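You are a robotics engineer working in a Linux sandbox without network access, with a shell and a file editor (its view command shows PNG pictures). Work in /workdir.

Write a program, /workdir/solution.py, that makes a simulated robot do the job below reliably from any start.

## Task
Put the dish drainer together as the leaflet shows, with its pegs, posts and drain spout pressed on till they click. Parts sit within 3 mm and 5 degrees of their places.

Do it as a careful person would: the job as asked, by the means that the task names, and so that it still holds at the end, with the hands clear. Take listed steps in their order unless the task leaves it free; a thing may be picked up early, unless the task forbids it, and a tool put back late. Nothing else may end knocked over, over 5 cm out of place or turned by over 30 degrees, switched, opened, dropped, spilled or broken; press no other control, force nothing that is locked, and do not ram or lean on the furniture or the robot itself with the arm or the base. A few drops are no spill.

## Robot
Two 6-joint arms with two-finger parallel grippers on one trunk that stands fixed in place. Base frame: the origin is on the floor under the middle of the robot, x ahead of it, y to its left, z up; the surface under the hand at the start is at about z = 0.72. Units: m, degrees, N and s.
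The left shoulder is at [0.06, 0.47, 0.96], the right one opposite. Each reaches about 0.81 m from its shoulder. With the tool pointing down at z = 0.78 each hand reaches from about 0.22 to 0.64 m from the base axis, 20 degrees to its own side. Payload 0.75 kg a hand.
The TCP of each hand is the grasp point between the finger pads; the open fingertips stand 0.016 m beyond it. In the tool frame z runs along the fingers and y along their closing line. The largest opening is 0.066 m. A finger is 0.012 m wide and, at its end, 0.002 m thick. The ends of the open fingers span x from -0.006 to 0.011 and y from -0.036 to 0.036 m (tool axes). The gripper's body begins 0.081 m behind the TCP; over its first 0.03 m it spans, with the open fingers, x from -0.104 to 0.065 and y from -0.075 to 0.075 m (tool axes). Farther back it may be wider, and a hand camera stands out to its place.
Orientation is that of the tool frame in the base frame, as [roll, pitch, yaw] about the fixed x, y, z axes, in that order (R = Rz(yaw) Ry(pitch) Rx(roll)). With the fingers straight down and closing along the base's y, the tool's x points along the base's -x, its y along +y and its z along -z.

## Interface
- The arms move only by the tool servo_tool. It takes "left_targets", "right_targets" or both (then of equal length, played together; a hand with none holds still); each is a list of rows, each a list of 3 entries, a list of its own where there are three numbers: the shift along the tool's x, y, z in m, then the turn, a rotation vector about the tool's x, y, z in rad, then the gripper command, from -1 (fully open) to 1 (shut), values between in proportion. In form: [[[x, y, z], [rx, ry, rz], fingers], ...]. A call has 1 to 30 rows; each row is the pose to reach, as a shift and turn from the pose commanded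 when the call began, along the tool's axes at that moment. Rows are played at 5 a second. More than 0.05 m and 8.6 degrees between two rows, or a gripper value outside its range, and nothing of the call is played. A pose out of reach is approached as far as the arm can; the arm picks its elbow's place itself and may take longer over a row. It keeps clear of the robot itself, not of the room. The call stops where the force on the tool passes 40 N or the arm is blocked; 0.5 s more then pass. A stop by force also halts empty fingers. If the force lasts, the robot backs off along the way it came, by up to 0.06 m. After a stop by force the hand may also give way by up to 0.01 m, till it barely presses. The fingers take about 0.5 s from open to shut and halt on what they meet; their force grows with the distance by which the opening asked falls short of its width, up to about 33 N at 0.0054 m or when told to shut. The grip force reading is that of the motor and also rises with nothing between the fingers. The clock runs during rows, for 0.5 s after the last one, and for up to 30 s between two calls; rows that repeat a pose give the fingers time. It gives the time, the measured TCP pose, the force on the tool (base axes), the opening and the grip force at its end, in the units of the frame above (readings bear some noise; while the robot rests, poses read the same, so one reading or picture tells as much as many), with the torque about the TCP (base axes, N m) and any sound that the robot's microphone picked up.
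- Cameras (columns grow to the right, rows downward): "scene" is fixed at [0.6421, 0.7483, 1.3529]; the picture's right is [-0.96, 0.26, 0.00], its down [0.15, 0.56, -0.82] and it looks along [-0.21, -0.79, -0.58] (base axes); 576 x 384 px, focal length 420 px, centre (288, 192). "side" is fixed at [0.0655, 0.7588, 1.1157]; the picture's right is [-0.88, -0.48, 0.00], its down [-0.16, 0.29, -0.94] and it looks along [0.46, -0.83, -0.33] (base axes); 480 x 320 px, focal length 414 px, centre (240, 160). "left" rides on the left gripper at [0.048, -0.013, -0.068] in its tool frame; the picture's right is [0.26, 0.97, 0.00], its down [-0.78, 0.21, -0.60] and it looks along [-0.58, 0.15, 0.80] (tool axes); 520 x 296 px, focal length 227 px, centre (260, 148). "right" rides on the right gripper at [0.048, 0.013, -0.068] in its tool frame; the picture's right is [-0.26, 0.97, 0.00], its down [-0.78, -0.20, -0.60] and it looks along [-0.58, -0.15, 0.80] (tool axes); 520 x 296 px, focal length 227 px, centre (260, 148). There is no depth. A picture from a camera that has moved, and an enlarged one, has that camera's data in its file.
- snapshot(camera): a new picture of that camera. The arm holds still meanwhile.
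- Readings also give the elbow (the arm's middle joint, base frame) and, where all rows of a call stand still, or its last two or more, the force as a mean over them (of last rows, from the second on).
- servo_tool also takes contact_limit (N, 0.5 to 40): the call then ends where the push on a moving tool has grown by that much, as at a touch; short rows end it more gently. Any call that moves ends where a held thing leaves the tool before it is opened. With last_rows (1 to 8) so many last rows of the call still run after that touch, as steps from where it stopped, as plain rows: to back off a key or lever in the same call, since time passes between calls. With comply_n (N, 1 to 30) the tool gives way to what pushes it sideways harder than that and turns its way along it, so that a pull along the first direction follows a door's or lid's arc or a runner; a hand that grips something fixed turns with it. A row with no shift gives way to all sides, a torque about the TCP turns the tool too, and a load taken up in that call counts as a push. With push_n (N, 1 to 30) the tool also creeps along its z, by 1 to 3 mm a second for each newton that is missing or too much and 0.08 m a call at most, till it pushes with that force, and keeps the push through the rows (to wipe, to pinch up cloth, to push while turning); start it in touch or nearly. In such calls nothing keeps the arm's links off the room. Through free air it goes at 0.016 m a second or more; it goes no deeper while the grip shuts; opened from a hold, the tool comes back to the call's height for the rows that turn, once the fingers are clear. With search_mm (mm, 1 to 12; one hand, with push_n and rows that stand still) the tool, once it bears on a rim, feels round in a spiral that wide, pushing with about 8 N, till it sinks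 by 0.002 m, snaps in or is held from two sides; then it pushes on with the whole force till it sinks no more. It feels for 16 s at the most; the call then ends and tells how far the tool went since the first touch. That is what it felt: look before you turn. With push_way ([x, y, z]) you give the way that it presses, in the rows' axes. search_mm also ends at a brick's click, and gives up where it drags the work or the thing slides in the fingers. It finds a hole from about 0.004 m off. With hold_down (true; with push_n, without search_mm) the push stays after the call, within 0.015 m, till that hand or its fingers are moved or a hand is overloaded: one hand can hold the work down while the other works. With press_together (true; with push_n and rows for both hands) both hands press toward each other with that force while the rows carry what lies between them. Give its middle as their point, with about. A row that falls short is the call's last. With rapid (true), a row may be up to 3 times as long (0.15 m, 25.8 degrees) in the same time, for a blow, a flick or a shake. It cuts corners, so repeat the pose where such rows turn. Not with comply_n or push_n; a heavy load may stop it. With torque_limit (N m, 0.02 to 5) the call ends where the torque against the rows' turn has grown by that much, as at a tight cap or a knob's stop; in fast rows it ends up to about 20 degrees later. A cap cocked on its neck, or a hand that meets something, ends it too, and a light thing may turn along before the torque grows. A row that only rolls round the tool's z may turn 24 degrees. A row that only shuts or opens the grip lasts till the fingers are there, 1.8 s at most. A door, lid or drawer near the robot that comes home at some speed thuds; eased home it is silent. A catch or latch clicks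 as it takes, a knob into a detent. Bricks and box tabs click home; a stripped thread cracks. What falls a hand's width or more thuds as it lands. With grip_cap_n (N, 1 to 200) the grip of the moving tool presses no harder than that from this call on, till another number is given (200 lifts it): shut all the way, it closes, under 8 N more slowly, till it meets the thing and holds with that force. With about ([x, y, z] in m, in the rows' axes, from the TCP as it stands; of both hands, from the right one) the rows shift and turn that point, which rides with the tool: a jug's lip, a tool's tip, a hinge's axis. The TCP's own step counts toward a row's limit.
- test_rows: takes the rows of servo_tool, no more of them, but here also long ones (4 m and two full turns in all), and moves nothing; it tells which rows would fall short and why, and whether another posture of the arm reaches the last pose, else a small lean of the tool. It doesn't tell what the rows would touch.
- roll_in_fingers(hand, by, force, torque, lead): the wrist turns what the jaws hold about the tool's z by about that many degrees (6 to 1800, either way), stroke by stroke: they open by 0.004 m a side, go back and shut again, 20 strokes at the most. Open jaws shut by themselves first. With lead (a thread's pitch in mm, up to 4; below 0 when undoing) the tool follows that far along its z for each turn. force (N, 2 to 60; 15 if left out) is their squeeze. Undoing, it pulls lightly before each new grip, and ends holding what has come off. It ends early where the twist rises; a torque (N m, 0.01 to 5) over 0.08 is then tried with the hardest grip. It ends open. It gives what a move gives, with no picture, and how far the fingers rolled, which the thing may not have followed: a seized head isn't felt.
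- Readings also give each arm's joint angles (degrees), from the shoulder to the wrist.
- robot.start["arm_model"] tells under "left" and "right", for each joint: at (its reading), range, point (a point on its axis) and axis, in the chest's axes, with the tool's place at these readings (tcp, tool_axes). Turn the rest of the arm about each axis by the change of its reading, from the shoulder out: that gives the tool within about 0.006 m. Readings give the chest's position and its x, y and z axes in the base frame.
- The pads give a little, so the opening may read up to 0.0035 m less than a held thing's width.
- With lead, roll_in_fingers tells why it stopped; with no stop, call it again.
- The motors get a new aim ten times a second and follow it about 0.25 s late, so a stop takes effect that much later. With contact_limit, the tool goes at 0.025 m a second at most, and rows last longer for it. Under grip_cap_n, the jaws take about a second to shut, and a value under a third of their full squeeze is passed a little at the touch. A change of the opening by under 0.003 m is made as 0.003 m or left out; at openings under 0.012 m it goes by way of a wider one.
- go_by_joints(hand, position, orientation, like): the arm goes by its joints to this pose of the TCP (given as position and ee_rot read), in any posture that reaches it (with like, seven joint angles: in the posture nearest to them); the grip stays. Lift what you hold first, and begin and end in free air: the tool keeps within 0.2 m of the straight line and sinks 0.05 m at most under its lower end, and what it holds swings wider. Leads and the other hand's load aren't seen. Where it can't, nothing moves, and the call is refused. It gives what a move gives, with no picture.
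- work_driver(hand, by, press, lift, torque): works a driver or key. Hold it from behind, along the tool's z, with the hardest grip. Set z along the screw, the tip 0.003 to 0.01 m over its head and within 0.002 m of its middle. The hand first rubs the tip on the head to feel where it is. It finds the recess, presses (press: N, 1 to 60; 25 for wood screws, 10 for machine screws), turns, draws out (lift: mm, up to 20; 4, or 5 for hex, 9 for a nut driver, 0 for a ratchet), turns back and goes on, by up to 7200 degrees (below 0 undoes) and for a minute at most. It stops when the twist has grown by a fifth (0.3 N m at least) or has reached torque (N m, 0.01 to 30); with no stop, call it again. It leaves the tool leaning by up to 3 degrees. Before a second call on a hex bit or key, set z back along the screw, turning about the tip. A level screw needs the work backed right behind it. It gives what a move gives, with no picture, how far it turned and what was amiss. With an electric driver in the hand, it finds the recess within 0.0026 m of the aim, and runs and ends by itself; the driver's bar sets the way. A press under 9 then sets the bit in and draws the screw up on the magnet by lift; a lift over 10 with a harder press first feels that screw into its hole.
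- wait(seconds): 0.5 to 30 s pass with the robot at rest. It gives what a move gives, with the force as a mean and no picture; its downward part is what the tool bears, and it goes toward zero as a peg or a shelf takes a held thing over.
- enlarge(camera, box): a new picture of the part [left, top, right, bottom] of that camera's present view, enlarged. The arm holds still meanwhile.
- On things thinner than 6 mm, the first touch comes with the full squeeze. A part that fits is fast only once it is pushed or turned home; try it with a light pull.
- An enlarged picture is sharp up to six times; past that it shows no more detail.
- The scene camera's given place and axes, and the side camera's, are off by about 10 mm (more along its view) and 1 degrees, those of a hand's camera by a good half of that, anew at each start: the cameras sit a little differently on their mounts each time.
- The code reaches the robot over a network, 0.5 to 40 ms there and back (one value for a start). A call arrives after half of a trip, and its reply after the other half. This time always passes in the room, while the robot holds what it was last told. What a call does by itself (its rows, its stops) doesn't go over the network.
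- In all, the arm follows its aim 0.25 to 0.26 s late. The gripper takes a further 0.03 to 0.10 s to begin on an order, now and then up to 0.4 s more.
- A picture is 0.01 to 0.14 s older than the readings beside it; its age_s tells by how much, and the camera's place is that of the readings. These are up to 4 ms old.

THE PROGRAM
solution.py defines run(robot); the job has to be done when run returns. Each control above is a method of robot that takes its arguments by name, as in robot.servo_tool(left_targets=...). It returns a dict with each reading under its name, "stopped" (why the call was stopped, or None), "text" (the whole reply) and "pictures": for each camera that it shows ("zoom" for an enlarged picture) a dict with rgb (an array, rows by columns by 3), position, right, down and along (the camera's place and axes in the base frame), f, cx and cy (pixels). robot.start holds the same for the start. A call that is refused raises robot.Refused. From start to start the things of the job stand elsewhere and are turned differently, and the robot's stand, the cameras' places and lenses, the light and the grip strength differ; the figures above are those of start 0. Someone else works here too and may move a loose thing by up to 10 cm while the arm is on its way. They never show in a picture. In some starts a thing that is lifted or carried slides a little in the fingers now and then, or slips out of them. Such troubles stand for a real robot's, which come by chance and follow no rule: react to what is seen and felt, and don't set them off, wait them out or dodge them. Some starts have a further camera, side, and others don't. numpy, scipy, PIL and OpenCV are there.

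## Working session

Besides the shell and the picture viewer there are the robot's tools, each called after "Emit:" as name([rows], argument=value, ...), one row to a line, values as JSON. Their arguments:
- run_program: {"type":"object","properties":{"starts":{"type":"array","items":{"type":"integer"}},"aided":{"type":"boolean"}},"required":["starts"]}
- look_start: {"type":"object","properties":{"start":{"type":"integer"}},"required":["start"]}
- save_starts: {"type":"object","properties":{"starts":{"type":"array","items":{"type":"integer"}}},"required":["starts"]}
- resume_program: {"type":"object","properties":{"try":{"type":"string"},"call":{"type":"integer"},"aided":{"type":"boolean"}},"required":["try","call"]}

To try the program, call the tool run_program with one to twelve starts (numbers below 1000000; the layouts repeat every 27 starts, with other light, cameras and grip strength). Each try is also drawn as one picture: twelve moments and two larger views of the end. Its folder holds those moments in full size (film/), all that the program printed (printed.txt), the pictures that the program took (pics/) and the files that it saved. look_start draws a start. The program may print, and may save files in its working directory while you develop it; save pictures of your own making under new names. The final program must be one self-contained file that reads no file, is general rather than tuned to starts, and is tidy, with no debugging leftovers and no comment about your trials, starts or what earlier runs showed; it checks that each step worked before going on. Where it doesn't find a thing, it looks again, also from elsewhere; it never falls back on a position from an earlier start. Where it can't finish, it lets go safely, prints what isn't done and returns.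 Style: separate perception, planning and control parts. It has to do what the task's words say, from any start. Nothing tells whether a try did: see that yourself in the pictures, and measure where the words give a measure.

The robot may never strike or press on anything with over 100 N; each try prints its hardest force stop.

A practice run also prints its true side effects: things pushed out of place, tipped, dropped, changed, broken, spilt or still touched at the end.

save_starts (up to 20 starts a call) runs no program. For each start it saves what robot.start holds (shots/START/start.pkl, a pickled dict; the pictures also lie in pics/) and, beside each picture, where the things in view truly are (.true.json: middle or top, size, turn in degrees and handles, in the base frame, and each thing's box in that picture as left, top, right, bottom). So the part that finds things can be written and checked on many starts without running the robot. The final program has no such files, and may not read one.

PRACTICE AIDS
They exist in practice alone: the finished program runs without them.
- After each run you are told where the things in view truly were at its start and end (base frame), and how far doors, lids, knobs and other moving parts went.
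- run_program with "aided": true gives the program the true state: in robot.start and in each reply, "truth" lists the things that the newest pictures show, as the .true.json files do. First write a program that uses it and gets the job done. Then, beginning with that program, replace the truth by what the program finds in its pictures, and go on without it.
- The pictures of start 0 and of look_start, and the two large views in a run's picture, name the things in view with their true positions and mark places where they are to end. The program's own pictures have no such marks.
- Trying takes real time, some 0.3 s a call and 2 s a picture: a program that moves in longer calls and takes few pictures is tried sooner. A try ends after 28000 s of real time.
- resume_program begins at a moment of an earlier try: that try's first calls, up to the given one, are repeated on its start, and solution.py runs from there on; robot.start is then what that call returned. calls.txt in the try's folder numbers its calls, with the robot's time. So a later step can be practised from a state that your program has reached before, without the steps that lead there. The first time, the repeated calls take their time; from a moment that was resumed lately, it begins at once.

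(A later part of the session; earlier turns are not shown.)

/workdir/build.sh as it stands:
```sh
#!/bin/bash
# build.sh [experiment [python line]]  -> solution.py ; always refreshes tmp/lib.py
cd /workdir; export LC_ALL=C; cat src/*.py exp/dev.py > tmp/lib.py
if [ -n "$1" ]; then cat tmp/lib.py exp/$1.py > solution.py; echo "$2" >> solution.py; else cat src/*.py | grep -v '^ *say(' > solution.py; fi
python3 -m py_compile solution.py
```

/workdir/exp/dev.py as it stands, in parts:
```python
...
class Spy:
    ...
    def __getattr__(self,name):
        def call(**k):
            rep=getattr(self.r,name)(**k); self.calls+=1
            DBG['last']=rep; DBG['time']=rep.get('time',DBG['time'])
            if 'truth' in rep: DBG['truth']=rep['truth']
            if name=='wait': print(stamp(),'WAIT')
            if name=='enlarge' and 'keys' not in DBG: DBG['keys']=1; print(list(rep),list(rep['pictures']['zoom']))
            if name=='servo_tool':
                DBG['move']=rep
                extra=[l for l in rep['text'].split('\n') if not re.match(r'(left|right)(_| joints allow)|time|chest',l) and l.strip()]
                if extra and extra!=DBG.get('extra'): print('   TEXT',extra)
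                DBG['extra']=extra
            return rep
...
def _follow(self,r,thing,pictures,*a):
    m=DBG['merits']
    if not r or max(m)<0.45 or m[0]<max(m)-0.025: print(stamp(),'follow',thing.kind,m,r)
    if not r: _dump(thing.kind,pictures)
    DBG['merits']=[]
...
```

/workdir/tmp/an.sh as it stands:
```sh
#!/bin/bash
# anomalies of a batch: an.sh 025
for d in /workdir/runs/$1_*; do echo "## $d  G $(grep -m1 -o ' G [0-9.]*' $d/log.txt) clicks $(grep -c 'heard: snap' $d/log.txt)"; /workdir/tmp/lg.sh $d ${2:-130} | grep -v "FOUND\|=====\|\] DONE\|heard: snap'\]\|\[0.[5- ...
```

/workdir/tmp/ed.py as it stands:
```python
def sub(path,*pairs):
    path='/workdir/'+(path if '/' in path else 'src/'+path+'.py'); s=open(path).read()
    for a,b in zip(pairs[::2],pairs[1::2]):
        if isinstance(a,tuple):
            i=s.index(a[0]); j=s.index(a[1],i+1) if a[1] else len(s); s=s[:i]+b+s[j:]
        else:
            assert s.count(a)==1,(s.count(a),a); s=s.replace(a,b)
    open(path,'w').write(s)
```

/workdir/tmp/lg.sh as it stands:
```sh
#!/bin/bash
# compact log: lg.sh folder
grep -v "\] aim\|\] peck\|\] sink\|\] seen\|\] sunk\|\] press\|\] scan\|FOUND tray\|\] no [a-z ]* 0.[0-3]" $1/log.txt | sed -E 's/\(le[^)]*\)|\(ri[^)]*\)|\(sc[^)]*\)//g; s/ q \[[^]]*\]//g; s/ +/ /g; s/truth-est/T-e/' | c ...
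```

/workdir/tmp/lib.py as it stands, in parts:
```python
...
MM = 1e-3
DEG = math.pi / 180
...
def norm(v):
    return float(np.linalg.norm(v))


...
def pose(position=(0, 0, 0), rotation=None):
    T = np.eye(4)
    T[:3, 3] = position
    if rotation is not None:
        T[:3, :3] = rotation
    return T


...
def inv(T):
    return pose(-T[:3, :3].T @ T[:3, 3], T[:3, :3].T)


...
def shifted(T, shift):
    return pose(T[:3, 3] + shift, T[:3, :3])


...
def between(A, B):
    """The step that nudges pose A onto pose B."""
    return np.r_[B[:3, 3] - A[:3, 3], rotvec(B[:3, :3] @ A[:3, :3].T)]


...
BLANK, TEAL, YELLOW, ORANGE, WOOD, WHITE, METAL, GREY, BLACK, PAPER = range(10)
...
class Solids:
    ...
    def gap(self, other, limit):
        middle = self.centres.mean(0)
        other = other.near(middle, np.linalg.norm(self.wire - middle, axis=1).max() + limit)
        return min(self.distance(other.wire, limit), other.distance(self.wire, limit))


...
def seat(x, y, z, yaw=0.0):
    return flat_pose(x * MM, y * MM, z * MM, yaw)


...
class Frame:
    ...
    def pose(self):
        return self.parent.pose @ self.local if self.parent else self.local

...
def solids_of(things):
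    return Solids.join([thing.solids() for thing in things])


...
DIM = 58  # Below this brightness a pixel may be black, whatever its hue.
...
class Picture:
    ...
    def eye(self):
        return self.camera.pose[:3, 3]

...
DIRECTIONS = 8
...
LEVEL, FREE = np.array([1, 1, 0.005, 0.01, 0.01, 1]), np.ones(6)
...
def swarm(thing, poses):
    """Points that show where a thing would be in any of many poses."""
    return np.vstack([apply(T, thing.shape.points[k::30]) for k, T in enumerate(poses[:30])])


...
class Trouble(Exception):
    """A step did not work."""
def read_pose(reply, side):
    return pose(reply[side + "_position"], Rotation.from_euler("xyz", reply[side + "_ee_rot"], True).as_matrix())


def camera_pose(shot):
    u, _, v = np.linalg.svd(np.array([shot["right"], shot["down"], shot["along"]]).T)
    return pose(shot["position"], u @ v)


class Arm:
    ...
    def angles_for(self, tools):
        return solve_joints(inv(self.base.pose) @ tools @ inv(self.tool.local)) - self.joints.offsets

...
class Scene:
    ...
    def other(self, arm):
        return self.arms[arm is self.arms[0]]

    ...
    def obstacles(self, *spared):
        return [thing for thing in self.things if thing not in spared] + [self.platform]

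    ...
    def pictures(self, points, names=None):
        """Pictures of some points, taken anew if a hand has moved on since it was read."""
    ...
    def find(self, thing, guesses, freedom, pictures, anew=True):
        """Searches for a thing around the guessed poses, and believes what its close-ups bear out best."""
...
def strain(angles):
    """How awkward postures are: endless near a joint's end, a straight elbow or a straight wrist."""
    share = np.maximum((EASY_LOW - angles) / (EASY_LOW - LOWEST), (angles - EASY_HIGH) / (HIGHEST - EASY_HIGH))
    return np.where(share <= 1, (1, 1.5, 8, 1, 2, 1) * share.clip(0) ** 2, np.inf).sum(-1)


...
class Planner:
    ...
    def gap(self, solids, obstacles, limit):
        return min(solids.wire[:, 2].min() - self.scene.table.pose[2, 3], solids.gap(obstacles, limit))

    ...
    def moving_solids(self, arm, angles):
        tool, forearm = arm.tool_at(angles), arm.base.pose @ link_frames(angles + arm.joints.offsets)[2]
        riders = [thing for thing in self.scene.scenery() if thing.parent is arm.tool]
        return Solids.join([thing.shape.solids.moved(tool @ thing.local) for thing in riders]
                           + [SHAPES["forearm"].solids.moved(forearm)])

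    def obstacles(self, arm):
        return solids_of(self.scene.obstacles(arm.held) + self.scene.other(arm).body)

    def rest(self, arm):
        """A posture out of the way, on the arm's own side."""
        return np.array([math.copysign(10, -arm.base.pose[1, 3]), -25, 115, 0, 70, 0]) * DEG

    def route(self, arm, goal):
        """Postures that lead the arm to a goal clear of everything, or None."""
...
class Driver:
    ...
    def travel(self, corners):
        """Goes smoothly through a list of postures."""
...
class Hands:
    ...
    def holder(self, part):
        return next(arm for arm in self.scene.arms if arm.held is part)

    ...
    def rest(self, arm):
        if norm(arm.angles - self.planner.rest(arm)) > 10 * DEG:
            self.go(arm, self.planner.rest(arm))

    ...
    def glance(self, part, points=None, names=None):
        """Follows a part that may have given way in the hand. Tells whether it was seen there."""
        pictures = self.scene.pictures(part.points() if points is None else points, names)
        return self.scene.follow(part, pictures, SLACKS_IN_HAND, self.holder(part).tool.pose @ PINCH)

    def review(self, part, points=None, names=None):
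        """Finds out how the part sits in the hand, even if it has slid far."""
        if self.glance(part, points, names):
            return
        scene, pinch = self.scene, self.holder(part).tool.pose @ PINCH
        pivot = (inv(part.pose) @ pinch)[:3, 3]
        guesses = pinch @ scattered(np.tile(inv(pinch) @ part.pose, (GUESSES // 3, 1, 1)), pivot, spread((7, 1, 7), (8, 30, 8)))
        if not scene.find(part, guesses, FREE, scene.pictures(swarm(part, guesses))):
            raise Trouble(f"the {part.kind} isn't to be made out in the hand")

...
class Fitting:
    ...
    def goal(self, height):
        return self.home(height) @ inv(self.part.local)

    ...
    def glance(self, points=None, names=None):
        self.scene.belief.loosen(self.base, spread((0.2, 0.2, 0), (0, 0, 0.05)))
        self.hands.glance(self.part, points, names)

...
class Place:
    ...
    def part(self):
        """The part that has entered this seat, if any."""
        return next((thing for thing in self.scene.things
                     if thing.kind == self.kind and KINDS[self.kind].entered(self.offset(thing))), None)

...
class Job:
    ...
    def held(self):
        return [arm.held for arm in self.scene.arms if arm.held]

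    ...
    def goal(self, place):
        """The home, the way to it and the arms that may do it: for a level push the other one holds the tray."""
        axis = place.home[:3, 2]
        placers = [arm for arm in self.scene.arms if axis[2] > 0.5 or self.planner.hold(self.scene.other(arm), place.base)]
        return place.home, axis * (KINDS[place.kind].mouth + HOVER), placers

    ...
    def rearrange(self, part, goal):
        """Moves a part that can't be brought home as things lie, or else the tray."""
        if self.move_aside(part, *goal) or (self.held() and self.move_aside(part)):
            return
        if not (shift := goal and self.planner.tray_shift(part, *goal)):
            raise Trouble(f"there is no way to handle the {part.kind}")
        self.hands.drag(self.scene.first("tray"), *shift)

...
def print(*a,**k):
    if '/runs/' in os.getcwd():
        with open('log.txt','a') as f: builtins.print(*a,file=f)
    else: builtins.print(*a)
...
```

Emit:
run_program(starts=[87,77], aided=true)

```text
start 87: the program ran to its end; ended at 2211 s after 3649 calls; force stops 0; side effects: none; picture: runs/026_start87/film.png
truly, at the start (base frame, m): plate hoop middle [0.44, 0.38, 0.775], turned -90.0 degrees; plate hoop middle [0.44, 0.348, 0.775], turned -90.0 degrees; plate hoop middle [0.44, 0.316, 0.775], turned -90.0 degrees; plate hoop middle [0.44, 0.284, 0.775], turned -90.0 degrees; cutlery cup middle [0.309, 0.275, 0.757], turned 65.0 degrees; orange divider middle [0.3, 0.38, 0.774], turned -90.0 degrees; side rail middle [0.236, -0.006, 0.726], turned -96.0 degrees; side rail middle [0.537, 0.073, 0.726], turned -91.0 degrees; yellow tumbler peg middle [0.434, -0.218, 0.778], turned -90.0 degrees; yellow tumbler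 peg middle [0.434, -0.27, 0.778], turned -90.0 degrees; yellow tumbler peg middle [0.434, -0.322, 0.778], turned -90.0 degrees; white corner post middle [0.486, -0.192, 0.772], turned -90.0 degrees; white corner post middle [0.486, -0.244, 0.772], turned -90.0 degrees; white corner post middle [0.486, -0.296, 0.772], turned -90.0 degrees; white corner post middle [0.486, -0.348, 0.772], turned -90.0 degrees; grey drain spout middle [0.396, -0.378, 0.73], turned -108.0 degrees
truly, at the end (base frame, m): plate hoop middle [0.39, 0.161, 0.783], turned -90.0 degrees; plate hoop middle [0.39, 0.129, 0.783], turned -90.0 degrees; plate hoop middle [0.39, 0.097, 0.783], turned -90.0 degrees; plate hoop middle [0.39, 0.065, 0.783], turned 90.0 degrees; cutlery cup middle [0.425, -0.059, 0.773], turned -90.0 degrees; orange divider middle [0.425, -0.06, 0.786], turned 90.0 degrees; side rail middle [0.301, 0.051, 0.831], turned -90.0 degrees; side rail middle [0.48, 0.052, 0.831], turned -90.0 degrees; yellow tumbler peg middle [0.43, 0.017, 0.791], turned -165.0 degrees; yellow tumbler peg middle [0.35, 0.017, 0.791], turned 106.0 degrees; yellow tumbler peg middle [0.351, -0.057, 0.791], turned -60.0 degrees; white corner post middle [0.48, 0.196, 0.798], turned -151.0 degrees; white corner post middle [0.3, 0.196, 0.798], turned -92.0 degrees; white corner post middle [0.481, -0.094, 0.798], turned 180.0 degrees; white corner post middle [0.301, -0.094, 0.798], turned -15.0 degrees; grey drain spout middle [0.346, -0.138, 0.743], turned 0.0 degrees

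start 77: the program ran to its end; ended at 2395 s after 4137 calls; force stops 0; side effects: dd rail1 is still touched; picture: runs/026_start77/film.png
truly, at the start (base frame, m): plate hoop middle [0.59, 0.43, 0.775], turned -90.0 degrees; plate hoop middle [0.59, 0.398, 0.775], turned -90.0 degrees; plate hoop middle [0.59, 0.366, 0.775], turned -90.0 degrees; plate hoop middle [0.59, 0.334, 0.775], turned -90.0 degrees; cutlery cup middle [0.466, 0.546, 0.757], turned -169.0 degrees; orange divider middle [0.45, 0.43, 0.774], turned -90.0 degrees; side rail middle [0.382, -0.013, 0.726], turned -87.0 degrees; side rail middle [0.69, 0.153, 0.726], turned -83.0 degrees; yellow tumbler peg middle [0.584, -0.168, 0.778], turned -90.0 degrees; yellow tumbler peg middle [0.584, -0.22, 0.778], turned -90.0 degrees; yellow tumbler peg middle [0.584, -0.272, 0.778], turned -90.0 degrees; white corner post middle [0.636, -0.142, 0.772], turned -90.0 degrees; white corner post middle [0.636, -0.194, 0.772], turned -90.0 degrees; white corner post middle [0.636, -0.246, 0.772], turned -90.0 degrees; white corner post middle [0.636, -0.298, 0.772], turned -90.0 degrees; grey drain spout middle [0.424, -0.253, 0.73], turned -3.0 degrees
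truly, at the end (base frame, m): plate hoop middle [0.541, 0.216, 0.783], turned -91.0 degrees; plate hoop middle [0.54, 0.185, 0.783], turned -91.0 degrees; plate hoop middle [0.54, 0.153, 0.783], turned -91.0 degrees; plate hoop middle [0.539, 0.12, 0.783], turned -91.0 degrees; cutlery cup middle [0.572, -0.004, 0.773], turned -91.0 degrees; orange divider middle [0.573, -0.004, 0.786], turned 89.0 degrees; side rail middle [0.63, 0.106, 0.831], turned -91.0 degrees; side rail middle [0.694, 0.153, 0.771], turned -83.0 degrees; yellow tumbler peg middle [0.579, 0.072, 0.791], turned -47.0 degrees; yellow tumbler peg middle [0.499, 0.073, 0.791], turned -151.0 degrees; yellow tumbler peg middle [0.498, -0.001, 0.791], turned -147.0 degrees; white corner post middle [0.627, -0.039, 0.798], turned -61.0 degrees; white corner post middle [0.447, -0.037, 0.798], turned -14.0 degrees; white corner post middle [0.451, 0.253, 0.798], turned 42.0 degrees; white corner post middle [0.631, 0.25, 0.798], turned -61.0 degrees; grey drain spout middle [0.492, -0.082, 0.743], turned 179.0 degrees
solution.py:909: RuntimeWarning: overflow encountered in multiply
  miss = self.distances[direction, u, v] * depth / (picture.f * tolerance)
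```

```bash
cd /workdir; for d in runs/026_*; do grep -c WAIT $d/log.txt; done; tmp/an.sh 026 170 200 | grep -v WAIT | head -70
```

```text
885
857
## /workdir/runs/026_start77  G  G 33.0 clicks 7
['stopped', 'text', '1.03 times; it has an f, cx and cy of its own', 'truth', 'pictures'] ['position', 'right', 'down', 'along', 'f', 'cx', 'cy', 'age_s', 'rgb']
## /workdir/runs/026_start87  G  G 29.0 clicks 7
['stopped', 'text', '1.11 times; it has an f, cx and cy of its own', 'truth', 'pictures'] ['position', 'right', 'down', 'along', 'f', 'cx', 'cy', 'age_s', 'rgb']
[25s L0] no tray 0.53(si.53 c0.62) 0.42(si.42 c0.51) 0.00 5s
[61s L0] no tray 0.52(si.52 c0.62) 0.43(si.43 c0.54) 0.35(si.35 c0.46) 7s
[94s L0] no tray 0.43(si.43 c0.51) 0.44(si.44 c0.55) 0.36(si.36 c0.45) 7s
[126s L0] no tray 0.53(si.53 c0.62) 0.45(si.45 c0.56) 6s
[378s L18] follow spout [-1, -1] True
[449s L29] follow spout [-1, -1] True
```

```bash
cd /workdir; cat tmp/lg.sh; sed -i 's/grep -v "FOUND/grep -v "WAIT\\|FOUND/' tmp/an.sh; tmp/an.sh 026 200 40; grep "=====" runs/026_*/log.txt | grep "rail\|cup" | cut -c1-260
```

```text
#!/bin/bash
# compact log: lg.sh folder
grep -v "\] aim\|\] peck\|\] sink\|\] seen\|\] sunk\|\] press\|\] scan\|FOUND tray\|\] no [a-z ]* 0.[0-3]" $1/log.txt | sed -E 's/\(le[^)]*\)|\(ri[^)]*\)|\(sc[^)]*\)//g; s/ q \[[^]]*\]//g; s/ +/ /g; s/truth-est/T-e/' | cut -c1-${2:-150}
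## /workdir/runs/026_start77  G  G 33.0 clicks 7
['stopped', 'text', '1.03 times; it has an f, cx and cy of its own', 'truth', 'pictures'] ['position', 'right', 'down', 'along', 'f', 'cx', 'cy', 'age_s', 'rgb']
[646s L53] follow peg [-1, -1] True
[809s L74] follow peg [0.33, 0.33] False
Trying again: the peg isn't to be made out in the hand
[910s L89] follow spout [-1, -1] True
[1031s L106] follow spout [-1, -1] True
[1387s L145] follow post [-1, -1] True
[1399s L146] follow spout [0.01, 0.01] False
Trying again: the spout isn't where it was
[1506s L157] follow tray [0.32, 0.68] True
[1509s L157] follow tray [-1, -1] True
[1724s L186] follow post [-1, -1] True
[1730s L187] follow post [-1, -1] True
[1744s L188] follow post [0.41, 0.39] True
Trying again: no free way for the left arm
Trying again: no free way for the left arm
Trying again: no free way for the left arm
Trying again: no free way for the left arm
Trying again: no free way for the left arm
Trying again: no free way for the left arm
Trying again: no free way for the left arm
Traceback (most recent call last):
 File "solution.py", line 2236, in work
 self.fill(place)
 ~~~~~~~~~^^^^^^^
 File "solution.py", line 2404, in g
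 def g(self,*a,**k): fn(self,*a,**k); return f(self,*a,**k)
 ~^^^^^^^^^^^^^
 File "solution.py", line 2377, in g
 t=time.time(); r=f(self,*a,**k); DBG['dt']=time.time()-t; after(self,r,*a,**k); return r
 ~^^^^^^^^^^^^^
 File "solution.py", line 2205, in fill
 fitting.run()
 ~~~~~~~~~~~^^
 File "solution.py", line 1980, in run
 self.approach()
 ~~~~~~~~~~~~~^^
 File "solution.py", line 1888, in approach
 self.hands.go(arm, postures[0])
 ~~~~~~~~~~~~~^^^^^^^^^^^^^^^^^^
## /workdir/runs/026_start87  G  G 29.0 clicks 7
['stopped', 'text', '1.11 times; it has an f, cx and cy of its own', 'truth', 'pictures'] ['position', 'right', 'down', 'along', 'f', 'cx', 'cy', 'age_s', 'rgb']
[25s L0] no tray 0.53(si.53 c0.62) 0.42(si.42 c0.51) 0.00 5s
[61s L0] no tray 0.52(si.52 c0.62) 0.43(si.43 c0.54) 0.35(si.35 c0.46) 7s
[94s L0] no tray 0.43(si.43 c0.51) 0.44(si.44 c0.55) 0.36(si.36 c0.45) 7s
[126s L0] no tray 0.53(si.53 c0.62) 0.45(si.45 c0.56) 6s
[378s L18] follow spout [-1, -1] True
[449s L29] follow spout [-1, -1] True
[516s L40] follow spout [-1, -1] True
[591s L50] follow hoop [0.32, 0.68] True
[591s L50] NOT YET hoop [ 0.17 -0.82 0.02] [-4.81 -0.02 0.12] T-e [-2.67 2.44 -0.11] tilt 5 yaw -90.0
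[594s L51] follow spout [-1, -1] True
[652s L58] follow hoop [0.23, 0.73] True
[652s L58] follow spout [-1, -1] True
[680s L64] follow spout [-1, -1] True
[689s L66] follow peg [-1, -1] True
[691s L67] follow peg [-1, -1] True
[768s L78] follow spout [-1, -1] True
[870s L94] follow spout [-1, -1] True
[986s L113] follow spout [-1, -1] True
[1107s L127] follow spout [-1, -1] True
[1229s L142] follow spout [-1, -1] True
[1342s L156] follow spout [-1, -1] True
[1354s L160] follow hoop [0.39, 0.7] True
[1444s L173] follow post [-1, -1] True
[1568s L187] follow rail [0.32, 0.09] False
[1608s L189] follow peg board [-1, -1] True
[1753s L214] follow hoop [-1, -1] True
The drainer is put together.
real 3822.4453613758087
runs/026_start77/log.txt:[1031s L106] ===== cup 11 l tilt 30 roll 0 q [11, 54, 70, -1, 85, 0] at [0, -12, 23] >> l tilt 36 roll -4 q [-52, 33, 77, -30, 40, -122] | r tilt 54 roll -4 q [39, 15, 108, 71, 37, -102] at [0, 11, 61] -> r tilt 60 roll -0 q [28, 67, 4
runs/026_start77/log.txt:[2102s L238] ===== rail 3 l tilt 40 roll -5 q [-43, 42, 106, -93, 22, -48] at [68, 1, 13] -> l tilt 40 roll -5 q [-16, 58, 47, -42, 64, -88]
runs/026_start77/log.txt:[2197s L248] ===== rail 6 l tilt 32 roll -11 q [-8, 65, 48, -34, 52, -85] at [-130, -1, 13] -> l tilt 32 roll -10 q [-19, 20, 114, -47, 35, -70]
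runs/026_start77/log.txt:[2242s L253] ===== rail 0 l tilt 32 roll -10 q [-8, 62, 49, -33, 55, -87] at [-130, 0, 12] -> l tilt 31 roll -4 q [-18, 23, 109, -43, 42, -75]
runs/026_start77/log.txt:[2269s L256] ===== rail 0 l tilt 32 roll -11 q [-8, 61, 48, -33, 55, -87] at [-130, 0, 12] -> l tilt 31 roll -5 q [-18, 23, 109, -44, 42, -74]
runs/026_start77/log.txt:[2292s L259] ===== rail 0 l tilt 32 roll -11 q [-8, 61, 48, -33, 55, -87] at [-130, 0, 12] -> l tilt 31 roll -5 q [-18, 23, 109, -43, 42, -75]
runs/026_start77/log.txt:[2323s L264] ===== rail 0 l tilt 32 roll -11 q [-8, 61, 49, -33, 55, -87] at [-130, 0, 12] -> l tilt 32 roll -5 q [-18, 23, 109, -45, 42, -73]
runs/026_start77/log.txt:[2348s L268] ===== rail 0 l tilt 32 roll -11 q [-8, 61, 49, -33, 55, -87] at [-130, 0, 12] -> l tilt 32 roll -4 q [-17, 23, 109, -46, 42, -72]
runs/026_start77/log.txt:[2376s L272] ===== rail 0 l tilt 32 roll -11 q [-8, 61, 49, -33, 55, -87] at [-130, 0, 12] -> l tilt 33 roll -5 q [-17, 23, 109, -46, 42, -72]
runs/026_start87/log.txt:[986s L113] ===== cup 1 l tilt 20 roll -0 q [-52, 22, 121, 25, 49, 42] at [0, 12, 60] -> l tilt 20 roll -0 q [-51, 58, 47, -13, 61, -139]
runs/026_start87/log.txt:[1951s L247] ===== rail 1 l tilt 20 roll 0 q [-33, 62, 50, -19, 59, 64] at [-24, 0, 13] -> l tilt 20 roll 0 q [-38, 44, 65, -17, 60, 56]
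runs/026_start87/log.txt:[2038s L258] ===== rail 7 l tilt 14 roll -10 q [-60, 40, 96, -20, 45, 48] at [64, -1, 13] -> l tilt 14 roll -10 q [-49, 25, 100, -16, 56, 46]
```

```bash
cd /workdir/tmp; ls ../runs/026_start77/ | grep ck_1[45]; cat > ck.py <<'EOF'
from lib import *
import lib,sys,glob
sys.modules['<run_path>']=lib
def load(pattern,k=-1):
    f=sorted(glob.glob('/workdir/runs/'+pattern),key=lambda f:int(f.split('_')[-1][:-4]))[k]
    return pickle.load(open(f,'rb'))[1]
EOF
cat > r1.py <<'EOF'
from ck import *
job=load('026_start77/ck_15*'); sc=job.scene; P=job.planner; arm=sc.arms[0]; part=arm.held; place=job.places[15]
plan=P.plan(part,*job.goal(place)); tool=plan.seat@pose(Z*0.0363)@inv(part.local); goal=arm.angles_for(tool)
print(arm.angles/DEG,goal/DEG,sc.arms[1].angles/DEG,sc.arms[1].tool.pose[:3,3])
for q,T in ((arm.angles,arm.tool.pose),(goal,tool)):
  for h in (0,0.02,0.04,0.08,0.12,0.17):
    q=arm.angles_for(shifted(T,Z*h)); s=P.moving_solids(arm,q)
    g=[(round(s.gap(solids_of([t]),0.05)/MM),t.kind) for t in sc.obstacles(part)+sc.other(arm).body]
    print(h,q/DEG,strain(q),sorted(g)[:3])
t=time.time(); print(P.route(arm,goal),time.time()-t)
EOF
python3 r1.py
```

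```text
ck_14rail_3810.pkl
ck_15rail_3960.pkl
ck_15rail_4015.pkl
ck_15rail_4034.pkl
ck_15rail_4054.pkl
ck_15rail_4090.pkl
ck_15rail_4107.pkl
ck_15rail_4133.pkl
[ -8.46  60.81  48.53 -32.67  54.88 -87.02] [-17.21  18.69 107.91 -42.48  46.44 -77.48] [  9.99 -25.37 114.74   0.02  69.86  -0.11] [ 0.36 -0.41  1.07]
0 [ -8.46  60.81  48.53 -32.67  54.88 -87.02] 0.01806021080406015 [(17, 'rail'), (18, 'post'), (22, 'tray')]
0.02 [ -8.45  58.89  48.37 -31.98  56.65 -88.31] 0.02205521901053011 [(14, 'rail'), (19, 'post'), (30, 'tray')]
0.04 [ -8.45  57.19  47.8  -31.28  58.6  -89.68] 0.040441372910890665 [(13, 'rail'), (22, 'post'), (42, 'tray')]
0.08 [ -8.45  54.48  45.29 -29.92  63.12 -92.62] 0.18467943869331957 [(23, 'rail'), (32, 'post'), (50, 'cup')]
0.12 [ -8.45  52.92  40.61 -28.67  68.59 -95.86] 0.7342948656526874 [(42, 'rail'), (43, 'post'), (50, 'cup')]
0.17 [  -8.44   53.78   29.38  -27.38   77.79 -100.81] 3.539236454623773 [(50, 'cup'), (50, 'divider'), (50, 'divider stand')]
0 [-17.21  18.69 107.91 -42.48  46.44 -77.48] 0.0 [(20, 'post'), (20, 'post'), (33, 'peg')]
0.02 [-17.21  16.56 106.68 -40.59  48.98 -80.38] 0.0 [(39, 'peg'), (40, 'peg'), (40, 'post')]
0.04 [-17.21  14.62 105.2  -38.9   51.63 -83.12] 0.0 [(50, 'cup'), (50, 'divider'), (50, 'divider stand')]
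0.08 [-17.2   11.34 101.49 -36.07  57.22 -88.16] 0.0 [(50, 'cup'), (50, 'divider'), (50, 'divider stand')]
0.12 [-17.19   8.92  96.79 -33.91  63.1  -92.73] 0.0 [(50, 'cup'), (50, 'divider'), (50, 'divider stand')]
0.17 [-17.18   7.16  89.42 -31.99  70.82 -97.97] 0.0 [(50, 'cup'), (50, 'divider'), (50, 'divider stand')]
None 0.6377577781677246
```

```bash
cd /workdir/tmp; cat ../exp/rec.py; sed -n 1,30p ../exp/collect.py | cut -c1-200; ls ../runs/005_start1 | head
```

```text
def run(robot):
    robot=Spy(robot); t0=time.time(); job=Job(robot); sc=job.scene; OUT=[]
    def mosaic(c,z):
        full=robot.snapshot(camera=c)['pictures'][c]; H,W=full['rgb'].shape[:2]; rows=[]
        for j in range(z):
            row=[]
            for i in range(z):
                b=[i*W//z,j*H//z,(i+1)*W//z,(j+1)*H//z]
                t=robot.enlarge(camera=c,box=b)['pictures']['zoom']['rgb'].astype(float)
                row.append(t*full['rgb'][b[1]:b[3],b[0]:b[2]].mean((0,1))/t.mean((0,1)))
            rows.append(np.hstack(row))
        return dict(z=z,full=full,big=cv2.imencode('.jpg',np.vstack(rows).clip(0,255).astype(np.uint8),[1,97,cv2.IMWRITE_JPEG_SAMPLING_FACTOR,cv2.IMWRITE_JPEG_SAMPLING_FACTOR_444])[1])
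    for spot in LOOKOUTS[:3]:
        centre = np.r_[spot[:2], 0.72]
        patch = centre + np.mgrid[-1:1:7j, -1:1:7j, 0:1:2j].reshape(3, -1).T * (FIELD, FIELD, 0.04) + Z * 0.02
        job.lookout.face(centre+0.7*(patch-centre),65*DEG,OVER_EVERYTHING)
        r=robot.wait(seconds=0.5)
        OUT.append(({k:v for k,v in r.items() if k not in('pictures','truth')},{c:mosaic(c,4) for c in sc.cameras}))
    pickle.dump((robot.start,OUT),open('rec.pkl','wb')); print(time.time()-t0)
import pickle, time
LOG=[]; MOV=[]
def run(robot):
    st={'r':robot.start}
    cmd={h:readpose(robot.start,h) for h in ('left','right')}
    grip={'left':-1,'right':-1}
    def go(h,T,g=None,hold=2):
        if g is not None: grip[h]=g
        C=cmd[h]; d=inv(C)@T; w=rotvec(d); d=d[:3,3]
        n=int(max(norm(d)/0.03,norm(w)/DEG/7,0))+1
        rows=[[list(d*k/n),list(w*k/n),grip[h]] for k in range(1,n+1)]
        rows+= [rows[-1]]*hold
        r=robot.servo_tool(**{h+'_targets':rows[:30]})
        cmd[h]=T; st['r']=r
        MOV.append(dict(h=h,cmd=T,read={k:v for k,v in r.items() if k not in('pictures','truth')}))
        if r['stopped'] or 'short' in r['text']: print(r['stopped'],r['text'][:200])
    def snap(c,z=2):
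        W,H={'scene':(576,384),'side':(480,320)}.get(c,(520,296))
        r=robot.wait(seconds=0.5)
        tiles=[[robot.enlarge(camera=c,box=[i*W//z,j*H//z,(i+1)*W//z,(j+1)*H//z])['pictures']['zoom'] for i in range(z)] for j in range(z)]
        p=dict(tiles[0][0]); p['rgb']=np.vstack([np.hstack([t['rgb'] for t in row]) for row in tiles])
        p['allpos']=[t['position'] for row in tiles for t in row]
        LOG.append(dict(cam=c,pic=p,cmd=cmd.get(c),read={k:v for k,v in r.items() if k not in('pictures','truth')}))
    tr=robot.start['truth']
    dv=[t for t in tr if 'divider' in t['name']][0]['centre']
    off=np.array([dv[0]-0.4,dv[1]-0.28,0])
    park={'left':pose([0.25,0.55,1.1],ori()),'right':pose([0.25,-0.55,1.1],ori())}
    for h in park: go(h,park[h])
    snap('scene',4)
    rng=np.random.default_rng(int(robot.start['left_position'][0]*1e4))
calls.txt
film
film.png
log.pkl
pics
printed.txt
solution.py
```

```bash
cd /workdir/tmp; cat > r2.py <<'EOF'
from lib import *
for st in (1,2):
    L=pickle.load(open(f'../runs/005_start{st}/log.pkl','rb'))
    if isinstance(L,dict): L=[v for v in L.values() if isinstance(v,list) and v and isinstance(v[0],dict) and 'cam' in v[0]][0]
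    elif isinstance(L,tuple): L=[v for v in L if isinstance(v,list) and v and isinstance(v[0],dict) and 'cam' in v[0]][0]
    for side in ('left','right'):
        E=[e for e in L if e['cam']==side]
        M=[inv(read_pose(e['read'],side))@camera_pose(e['pic']) for e in E]
        D=np.array([between(M[0],m) for m in M]); print(st,side,len(E),np.abs(D[:,:3]).max(0)/MM,np.abs(D[:,3:]).max(0)/DEG, np.linalg.norm(D[:,:3],axis=1)[:12]/MM)
        A=np.vstack([np.c_[read_pose(e['read'],side)[:3,:3],np.eye(3)] for e in E]); b=np.concatenate([e['pic']['position']-read_pose(e['read'],side)[:3,3] for e in E])
        x=np.linalg.lstsq(A,b,rcond=None)[0]; print('   ',x/MM,np.abs(A@x-b).max()/MM, max(np.ptp(e['pic']['allpos'],axis=0).max() for e in E)/MM, E[0]['pic']['position'],E[0]['pic']['along'])
EOF
python3 r2.py
```

```text
1 left 20 [1.86 0.92 0.72] [0.13 0.11 0.1 ] [0.   1.19 0.46 1.73 0.4  1.11 1.56 0.95 1.45 1.58 1.47 1.01]
    [ 47.52 -12.61 -67.95   1.04   0.32   0.01] 0.4401174755776366 0.09999999999998899 [0.28 0.22 0.95] [ 0.65 -0.33 -0.68]
1 right 20 [2.05 1.04 0.54] [0.1  0.1  0.08] [0.   0.58 1.11 0.67 1.05 1.83 0.85 1.35 1.05 1.22 0.92 0.54]
    [ 47.53  12.56 -67.7    0.96  -0.69  -0.49] 0.3329576281382515 0.10000000000001674 [0.4  0.02 0.93] [ 0.13  0.76 -0.63]
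2 left 20 [1.66 1.46 0.8 ] [0.13 0.05 0.08] [0.   1.21 0.38 0.7  1.7  0.58 0.29 0.32 0.44 0.77 1.03 1.43]
    [ 47.58 -12.67 -68.08   0.97  -0.23  -0.1 ] 0.49493798538061473 0.10000000000001674 [0.4  0.13 0.96] [ 0.53 -0.27 -0.8 ]
2 right 20 [1.64 0.91 0.78] [0.09 0.17 0.12] [0.   0.86 1.17 0.5  1.29 0.69 1.88 0.36 1.23 1.48 0.41 0.41]
    [ 47.44  12.59 -67.53   0.41  -1.07  -0.25] 0.42716936845869913 0.1000000000000445 [ 0.29 -0.07  1.02] [ 0.63  0.23 -0.75]
```

```bash
cd /workdir/tmp; cat > e.py <<'EOF'
from ed import sub
sub('g_scene','arm.camera_reading) < 0.6 * MM','arm.camera_reading) < 2.7 * MM')
sub('k_plan','''    def route(self, arm, goal):
        """Postures that lead the arm to a goal clear of everything, or None."""''','''    def route(self, arm, goal, clearance):
        """Postures that lead the arm to a goal, clear of everything by so many millimetres, or None."""''','min(14, allowed','min(clearance, allowed')
sub('n_skill',('        route, other = self.planner.route(arm, posture)','    def rest('),'''        other = self.scene.other(arm)
        for clearance in (14, 14, 9, 4):
            if route := self.planner.route(arm, posture, clearance):
                return self.drivers[arm].travel(route)
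            if not other.held and (retreat := self.planner.route(other, self.planner.rest(other), clearance)):
                self.drivers[other].travel(retreat)
        raise Trouble(f"no free way for the {arm.side} arm")

''')
sub('p_task','''        if self.held() and self.held()[0].kind != place.kind:
            return self.rearrange(self.held()[0], ())
        goal, entered = self.goal(place), place.part
''','''        goal, entered = self.goal(place), place.part
        afresh = place.tries % 4 == 0 and not entered
        if self.held() and (afresh or self.held()[0].kind != place.kind):
            return self.rearrange(self.held()[0], ())
''')
sub('fa_find','miss = self.distances[direction, u, v] * depth','miss = self.distances[direction, u, v] * depth',
 '''            for k in range(DIRECTIONS)])
''','''            for k in range(DIRECTIONS)]).clip(0, 1000)
''')
EOF
python3 e.py; cd ..; ./build.sh main; ls runs/026_start77/miss* runs/026_start87/miss* | cut -d/ -f2-; grep -n "1399s\|1387s\|Trying again: the spout" -A3 runs/026_start77/log.txt | grep -v WAIT | cut -c1-170 | head -20
```

```text
026_start77/miss002_1_spout.jpg
026_start77/miss003_2_spout.jpg
026_start77/miss004_3_leaflet.jpg
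026_start77/miss075_4_peg.jpg
026_start77/miss075_5_peg.jpg
026_start77/miss147_6_spout.jpg
026_start87/miss001_1_tray.jpg
026_start87/miss001_2_tray.jpg
026_start87/miss001_3_tray.jpg
026_start87/miss001_4_tray.jpg
026_start87/miss002_5_dividerstand.jpg
026_start87/miss002_6_rail.jpg
026_start87/miss002_7_spout.jpg
026_start87/miss003_8_spout.jpg
026_start87/miss004_9_leaflet.jpg
026_start87/miss188_10_rail.jpg
794:[1387s L145] follow post [-1, -1] True
795:[1387s L146] ===== spout 0 r tilt 13 roll 0 q [27, 43, 90, 7, 57, 29] at [2, 0, 30] -> r tilt 10 roll 0 q [38, 55, 63, 8, 55, 127]
799:[1399s L146] follow spout [0.01, 0.01] False
800:Trying again: the spout isn't where it was
```

```bash
cd /workdir; sed -n 800,830p runs/026_start77/log.txt | grep -v WAIT | cut -c1-170 | head -8; grep "FOUND spout" runs/026_start77/log.txt | cut -c1-200; grep -n "809s L74" -B12 -A12 runs/026_start77/log.txt | grep -v WAIT | cut -c1-190; grep -A8 "1568s L187" runs/026_start87/log.txt | grep -v WAIT | cut -c1-170;  grep "FOUND rail" runs/026_start87/log.txt | cut -c1-200
```

```text
Trying again: the spout isn't where it was
[1403s L147] scan [ 0.43 -0.25  0.73] [ 0.11 65.  ] {'anyhow': True}
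[1421s L148] FOUND spout 0.81(le.81 ri.80 si.82 c0.91) [ 504 -267  730] yaw 43 up -0.05 9s
[1421s L148] ===== spout 0 r tilt 13 roll 3 q [23, 53, 70, 3, 69, -150] at [2, 0, 30] -> r tilt 10 roll -0 q [39, 55, 61, 8, 56, -52]
[292s L3] FOUND spout 0.78(le.79 ri.78 sc.78 si.76 c0.99) [ 421 -251  732] yaw -7 up -0.05 12s
[1421s L148] FOUND spout 0.81(le.81 ri.80 si.82 c0.91) [ 504 -267  730] yaw 43 up -0.05 9s
461-[795s L74] follow peg [0.73, 0.76] True
465:[809s L74] follow peg [0.33, 0.33] False
469-[812s L74] no peg 0.00  1s
470-Trying again: the peg isn't to be made out in the hand
[1568s L187] follow rail [0.32, 0.09] False
[1568s L187] scan [ 0.24 -0.01  0.73] [ 0.11 65.  ] {'anyhow': True}
[178s L1] FOUND rail 0.79(le.72 ri.81 sc.83 c0.99) 0.79(le.72 ri.82 sc.83 c0.98) [539  69 728] yaw -91 up 1.00 44s
[229s L2] FOUND rail 0.83(sc.83 c1.00) 0.83(sc.83 c1.00) 0.49(sc.57 c0.59) [237  -9 727] yaw 84 up 1.00 8s
[1596s L188] FOUND rail 0.73(le.77 ri.48 sc.84 c0.97) [241  -8 727] yaw 84 up 1.00 20s
```

View /workdir/runs/026_start77/miss075_4_peg.jpg

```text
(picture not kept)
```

```bash
cd /workdir; cat src/f_vision.py; grep -n "def .*arm\|def palm" -A14 src/d_models.py | head -60; grep -n "PAINT\|LIKENESS\|DARK" src/c_shape.py src/d_models.py | head
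```

```text
# =============================================================================
# Perception, 2: matching the edges of the models with those in the pictures.
# =============================================================================

DIM = 58  # Below this brightness a pixel may be black, whatever its hue.
GLOSS = 6  # For so many pixels from its edge a glossy thing may mirror its surroundings.


def paint_of(rgb):
    red, green, blue = np.moveaxis(np.log(rgb + 4), -1, 0)
    redness, yellowness = red - green, green - blue
    warmth = redness + yellowness
    return np.select([redness < -0.36, (redness > 0.46) & (warmth > 0.93), (warmth > 0.8) & (yellowness > 2.6 * redness),
                      warmth > 0.45, rgb.max(-1) < DIM], [TEAL, ORANGE, YELLOW, WOOD, BLACK], BLANK)


# How well the paint of a model (row) goes with the paint that a pixel seems to have (column).
LIKENESS = np.array([
    # blank teal yellow orange wood white metal grey black
    [1.0, 0.0, 0.1, 0.1, 0.4, 0, 0, 0, 0.3],
    [0.0, 1.0, 0.0, 0.0, 0.0, 0, 0, 0, 0.2],
    [0.0, 0.0, 1.0, 0.3, 0.3, 0, 0, 0, 0.0],
    [0.0, 0.0, 0.3, 1.0, 0.3, 0, 0, 0, 0.0],
    [0.3, 0.0, 0.3, 0.5, 1.0, 0, 0, 0, 0.3],
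    [1.0, 0.0, 0.0, 0.0, 0.3, 0, 0, 0, 0.1],
    [1.0, 0.3, 0.1, 0.1, 0.5, 0, 0, 0, 0.7],
    [0.8, 0.0, 0.0, 0.0, 0.1, 0, 0, 0, 1.0],
    [0.5, 0.0, 0.0, 0.0, 0.0, 0, 0, 0, 1.0],
    [1.0, 0.2, 0.1, 0.1, 0.1, 0, 0, 0, 0.1]])
STRESS_HUE = (2 * np.eye(3) - 1 / 3).astype(np.float32)
DARK = np.isin(np.arange(10), (GREY, BLACK)).astype(int)


class Picture:
    def __init__(self, shot, name, camera):
        self.name, self.camera, self.f = name, camera, shot["f"]
        self.centre = np.array([shot["cx"], shot["cy"]]) - 0.5
        self.size = np.array(shot["rgb"].shape[1::-1])
        self.rgb = cv2.GaussianBlur(shot["rgb"].astype(np.float32), (0, 0), 0.7)

    @property
    def eye(self):
        return self.camera.pose[:3, 3]

    def project(self, points):
        """The pixels and depths of points."""
        local = apply(inv(self.camera.pose), points)
        return local[..., :2] / np.maximum(local[..., 2:], MM) * self.f + self.centre, local[..., 2]

    def rays(self, pixels):
        return np.c_[(pixels - self.centre) / self.f, np.ones(len(pixels))] @ self.camera.pose[:3, :3].T

    def holds(self, pixels, margin):
        return np.all((pixels > margin) & (pixels < self.size - 1 - margin), -1)

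    def sample(self, pixels):
        return cv2.remap(self.rgb, pixels.astype(np.float32), None, cv2.INTER_LINEAR, borderMode=cv2.BORDER_REPLICATE)


class Match:
    """A thing's visible edge points in one picture, each with the steps in colour found across it."""
    MODEL_ERROR = spread(0.08, 0.05)

    def __init__(self, belief, picture, thing, solids, narrowing):
        self.picture, self.thing, self.count = picture, thing, 0
        T, camera, eye = thing.pose, picture.camera.pose, picture.eye
        points = apply(T, thing.shape.contour(apply(inv(T), eye)))
        pixels, depth = picture.project(points)
        across = np.cross(unit(points - eye), thing.shape.tangents @ T[:3, :3].T) @ camera[:3, :3]
        seen = np.nonzero((depth > 0.02) & picture.holds(pixels, 3) & (np.linalg.norm(across, axis=1) > 0.2))[0]
        if len(seen) >= 6:
            seen = seen[solids.cast(eye, points[seen] - eye, 0.3 * MM)[0] > 1]
        if len(seen) < 6:
            return
        points, pixels, across, scale = points[seen], pixels[seen], unit(across[seen, :2]), picture.f / depth[seen]
        slope = np.c_[across, -np.sum(across * (pixels - picture.centre), 1) / picture.f] @ camera[:3, :3].T
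        rows = np.c_[slope, np.cross(points, slope)] * scale[:, None]
        self.effect = belief.effect(thing) - belief.effect(picture.camera)
        doubt = np.sqrt(np.sum(rows @ (self.effect @ belief.cov @ self.effect.T) * rows, 1).clip(0))
        sharp = np.hypot(0.7, 0.15 * MM * scale)
        width = np.maximum(doubt * narrowing, sharp)
        aside = across * np.maximum(2, 0.8 * MM * scale)[:, None]
        sides = np.array([solids.cast(eye, picture.rays(pixels + s * aside))[1] for s in (-1, 1)])
        use = (sides[0] != sides[1]) | ((width < 1.5 * MM * scale) & (sides[0] != BLACK))
        if use.sum() < 6:
            return
        self.count, self.indices, self.pixels = use.sum(), seen[use], pixels[use]
        self.rows, self.doubt, self.sharp = rows[use], doubt[use], sharp[use]
        error = twists(pose(points[use].mean(0))) * self.MODEL_ERROR
        self.error = error @ error.T
        self.find_steps(across[use], sides[:, use], width[use])

    def find_steps(self, across, sides, width):
        reach = int(np.clip(2.5 * width.max(), 3, 70))
        offsets = np.arange(-reach - GLOSS, reach + GLOSS + 1.0)
        grid = self.pixels[:, None] + offsets[:, None] * across[:, None]
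        along = across[:, None, ::-1] * (1, -1)
        profile = sum(self.picture.sample(grid + k * along) for k in (-2.4, -1.2, 0, 1.2, 2.4)) / 5

        def at(values, offset):
            return values[:, GLOSS + offset:][:, :2 * reach + 1]

        change = 2 * np.linalg.norm(np.gradient(profile, axis=1) @ STRESS_HUE, axis=2)
        before, here, after = at(change, -1), at(change, 0), at(change, 1)
        level, paint = profile.max(2), paint_of(profile)
        contrast = here / (at(level, 0) + 25)
        strength = np.clip((contrast - 0.035) / 0.15, 0, 1) * (here > before) * (here >= after)
        strength *= self.picture.holds(at(grid, 0), 1)
        for side, sign in zip(sides[..., None], (-1, 1)):
            likeness = np.maximum(LIKENESS[side, paint], LIKENESS[side, BLACK] * (level < DIM))
            strength *= np.maximum(at(likeness, 2 * sign), 0.7 * at(likeness, GLOSS * sign))
        strength[(DARK[sides[1]] - DARK[sides[0]])[:, None] * (at(level, 2) - at(level, -2)) > 0] *= 0.2
        blocked = (level < DIM).all(1) & ~DARK[sides].any(0)
        self.worth = np.where(sides[0] != sides[1], 1, 0.3) * ~blocked
        places = offsets[GLOSS:-GLOSS] + np.clip((before - after) / np.minimum(before - 2 * here + after, -1e-6) / 2, -0.5, 0.5)
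        best = np.argsort(-strength * (1 + contrast) * np.exp(-(places / width[:, None]) ** 2 / 8), 1)[:, :3]
        self.places, self.strength = np.take_along_axis(places, best, 1), np.take_along_axis(strength, best, 1)

    def evidence(self, step, narrowing):
        """The information matrix and vector, with each point drawn to the steps that lie near it."""
        width = np.maximum(self.doubt * narrowing, self.sharp)
        miss = self.places - (self.rows @ (self.effect @ step))[:, None]
        pull = self.strength * np.exp(-0.5 * (miss / width[:, None]) ** 2)
        self.weights = pull.sum(1) / (pull.sum(1) + 0.15)
        weighted = self.rows.T * self.weights / (2 * width) ** 2
        matrix, vector = weighted @ self.rows, weighted @ ((pull * self.places).sum(1) / (pull.sum(1) + 1e-12))
        limit = self.effect.T @ np.linalg.inv(np.eye(6) + matrix @ self.error)
        return limit @ matrix @ self.effect, limit @ vector


NARROWINGS = ((1, 0.8, 0.6, 0.5), (0.4, 0.3, 0.22, 0.16), (0.12, 0.08, 0.05, 0.03), (0, 0, 0))
LEAST_SUPPORT = 0.3


def fit(belief, pictures, things, scenery, trust=1.0):
    """Corrects the belief till the things' edges lie on those in the pictures. Gives the final matches.
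    With little trust, the belief stays open to better pictures."""
    size = len(belief.cov)
    moved = np.zeros(size)
    for stage in NARROWINGS:
        solids = solids_of(scenery)
        matches = [Match(belief, picture, thing, solids, stage[0]) for picture in pictures for thing in things]
        matches = [match for match in matches if match.count]
        step = np.zeros(size)
        for narrowing in stage:
            matrix, vector = np.zeros((size, size)), np.zeros(size)
            for match in matches:
                more = match.evidence(step, narrowing)
                if narrowing or match.weights.mean() > LEAST_SUPPORT:
                    matrix += more[0]
                    vector += more[1]
            step = np.linalg.solve(np.eye(size) + belief.cov @ matrix, belief.cov @ vector - moved)
        belief.correct(step)
        moved += step
    cov = np.linalg.solve(np.eye(size) + trust * belief.cov @ matrix, belief.cov)
    belief.cov = (cov + cov.T) / 2
    return matches


def support(matches, things):
    """How far the pictures bear the things out, from 0 to about 0.8; None where they hardly show them."""
    counts = np.array([(0, 0)] + [(match.weights @ match.worth, match.worth.sum()) for match in matches if match.thing in things])
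    borne, shown = (counts / (counts[:, 1:] + 25)).sum(0)
    return borne / shown if shown > 0.5 else None


def coverage(matches, thing):
    """Of the edge points that a thing turns to the cameras, the share that some picture bears out."""
    own = [match for match in matches if match.thing is thing]
    borne = {k for match in own for k in match.indices[match.weights > 0.4]}
    turned = np.any([thing.shape.shows(apply(inv(thing.pose), match.picture.eye)) for match in own], 0)
    return len(borne) / max(turned.sum(), 1)
181:def palm_shape(camera_y):
182-    s = Shape(BLACK)
183-    s.block((-22, -76, -73), (22, 76, -97))
184-    s.block((-40, -45, -92), (40, 45, -98))
185-    s.block((42, camera_y - 11, -68), (66, camera_y + 11, -90))
186-    s.solid([(x, y, z) for y in (-25, 25) for x, z in ((-100, -95), (-112, -120), (-72, -140), (-28, -132), (-28, -110))])
187-    s.rod((0, 0, -97), (0, 0, -225), 35)
188-    return s.done()
189-
190-
191-def limb_shape(end, radius):
192-    s = Shape(BLACK)
193-    for k in range(3):
194-        s.rod(end / MM * k / 3, end / MM * (k + 1) / 3, radius)
195-    return s.done()
```

```bash
cd /workdir/tmp; cat > e.py <<'EOF'
from ed import sub
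sub('f_vision','blocked = (level < DIM).all(1)','blocked = (level < DIM * np.where(paint == BLANK, 1.5, 1)).all(1)')
sub('n_skill','''        if not scene.find(part, guesses, FREE, scene.pictures(swarm(part, guesses))):
''','''        found = scene.find(part, guesses, FREE, scene.pictures(swarm(part, guesses)))
        if not found and not self.glance(part, names=[self.holder(part).side]):
''')
sub('exp/dev.py',("            if name=='enlarge' and","            if name=='servo_tool'"),'',"if not r or max(m)<0.45 or","if not r or -1<max(m)<0.45 or")
EOF
python3 e.py; cd ..; ./build.sh main "MAXT=10"; cd tmp; sed -i 's/P.route(arm,goal)/P.route(arm,goal,9)/' r1.py; python3 r1.py | tail -1 | cut -c1-300; df -h /workdir | tail -1; du -sh ../runs
```

```text
[array([-0.1 ,  0.9 ,  0.99, -0.57,  1.  , -1.49]), array([-0.22,  0.43,  1.37, -0.66,  0.88, -1.44]), array([-0.3 ,  0.33,  1.88, -0.74,  0.81, -1.35]), array([-0.3 ,  0.33,  1.88, -0.74,  0.81, -1.35])] 1.0388777256011963
/dev/vda        252G  9.0G   73G  11% /
7.5G	../runs
```

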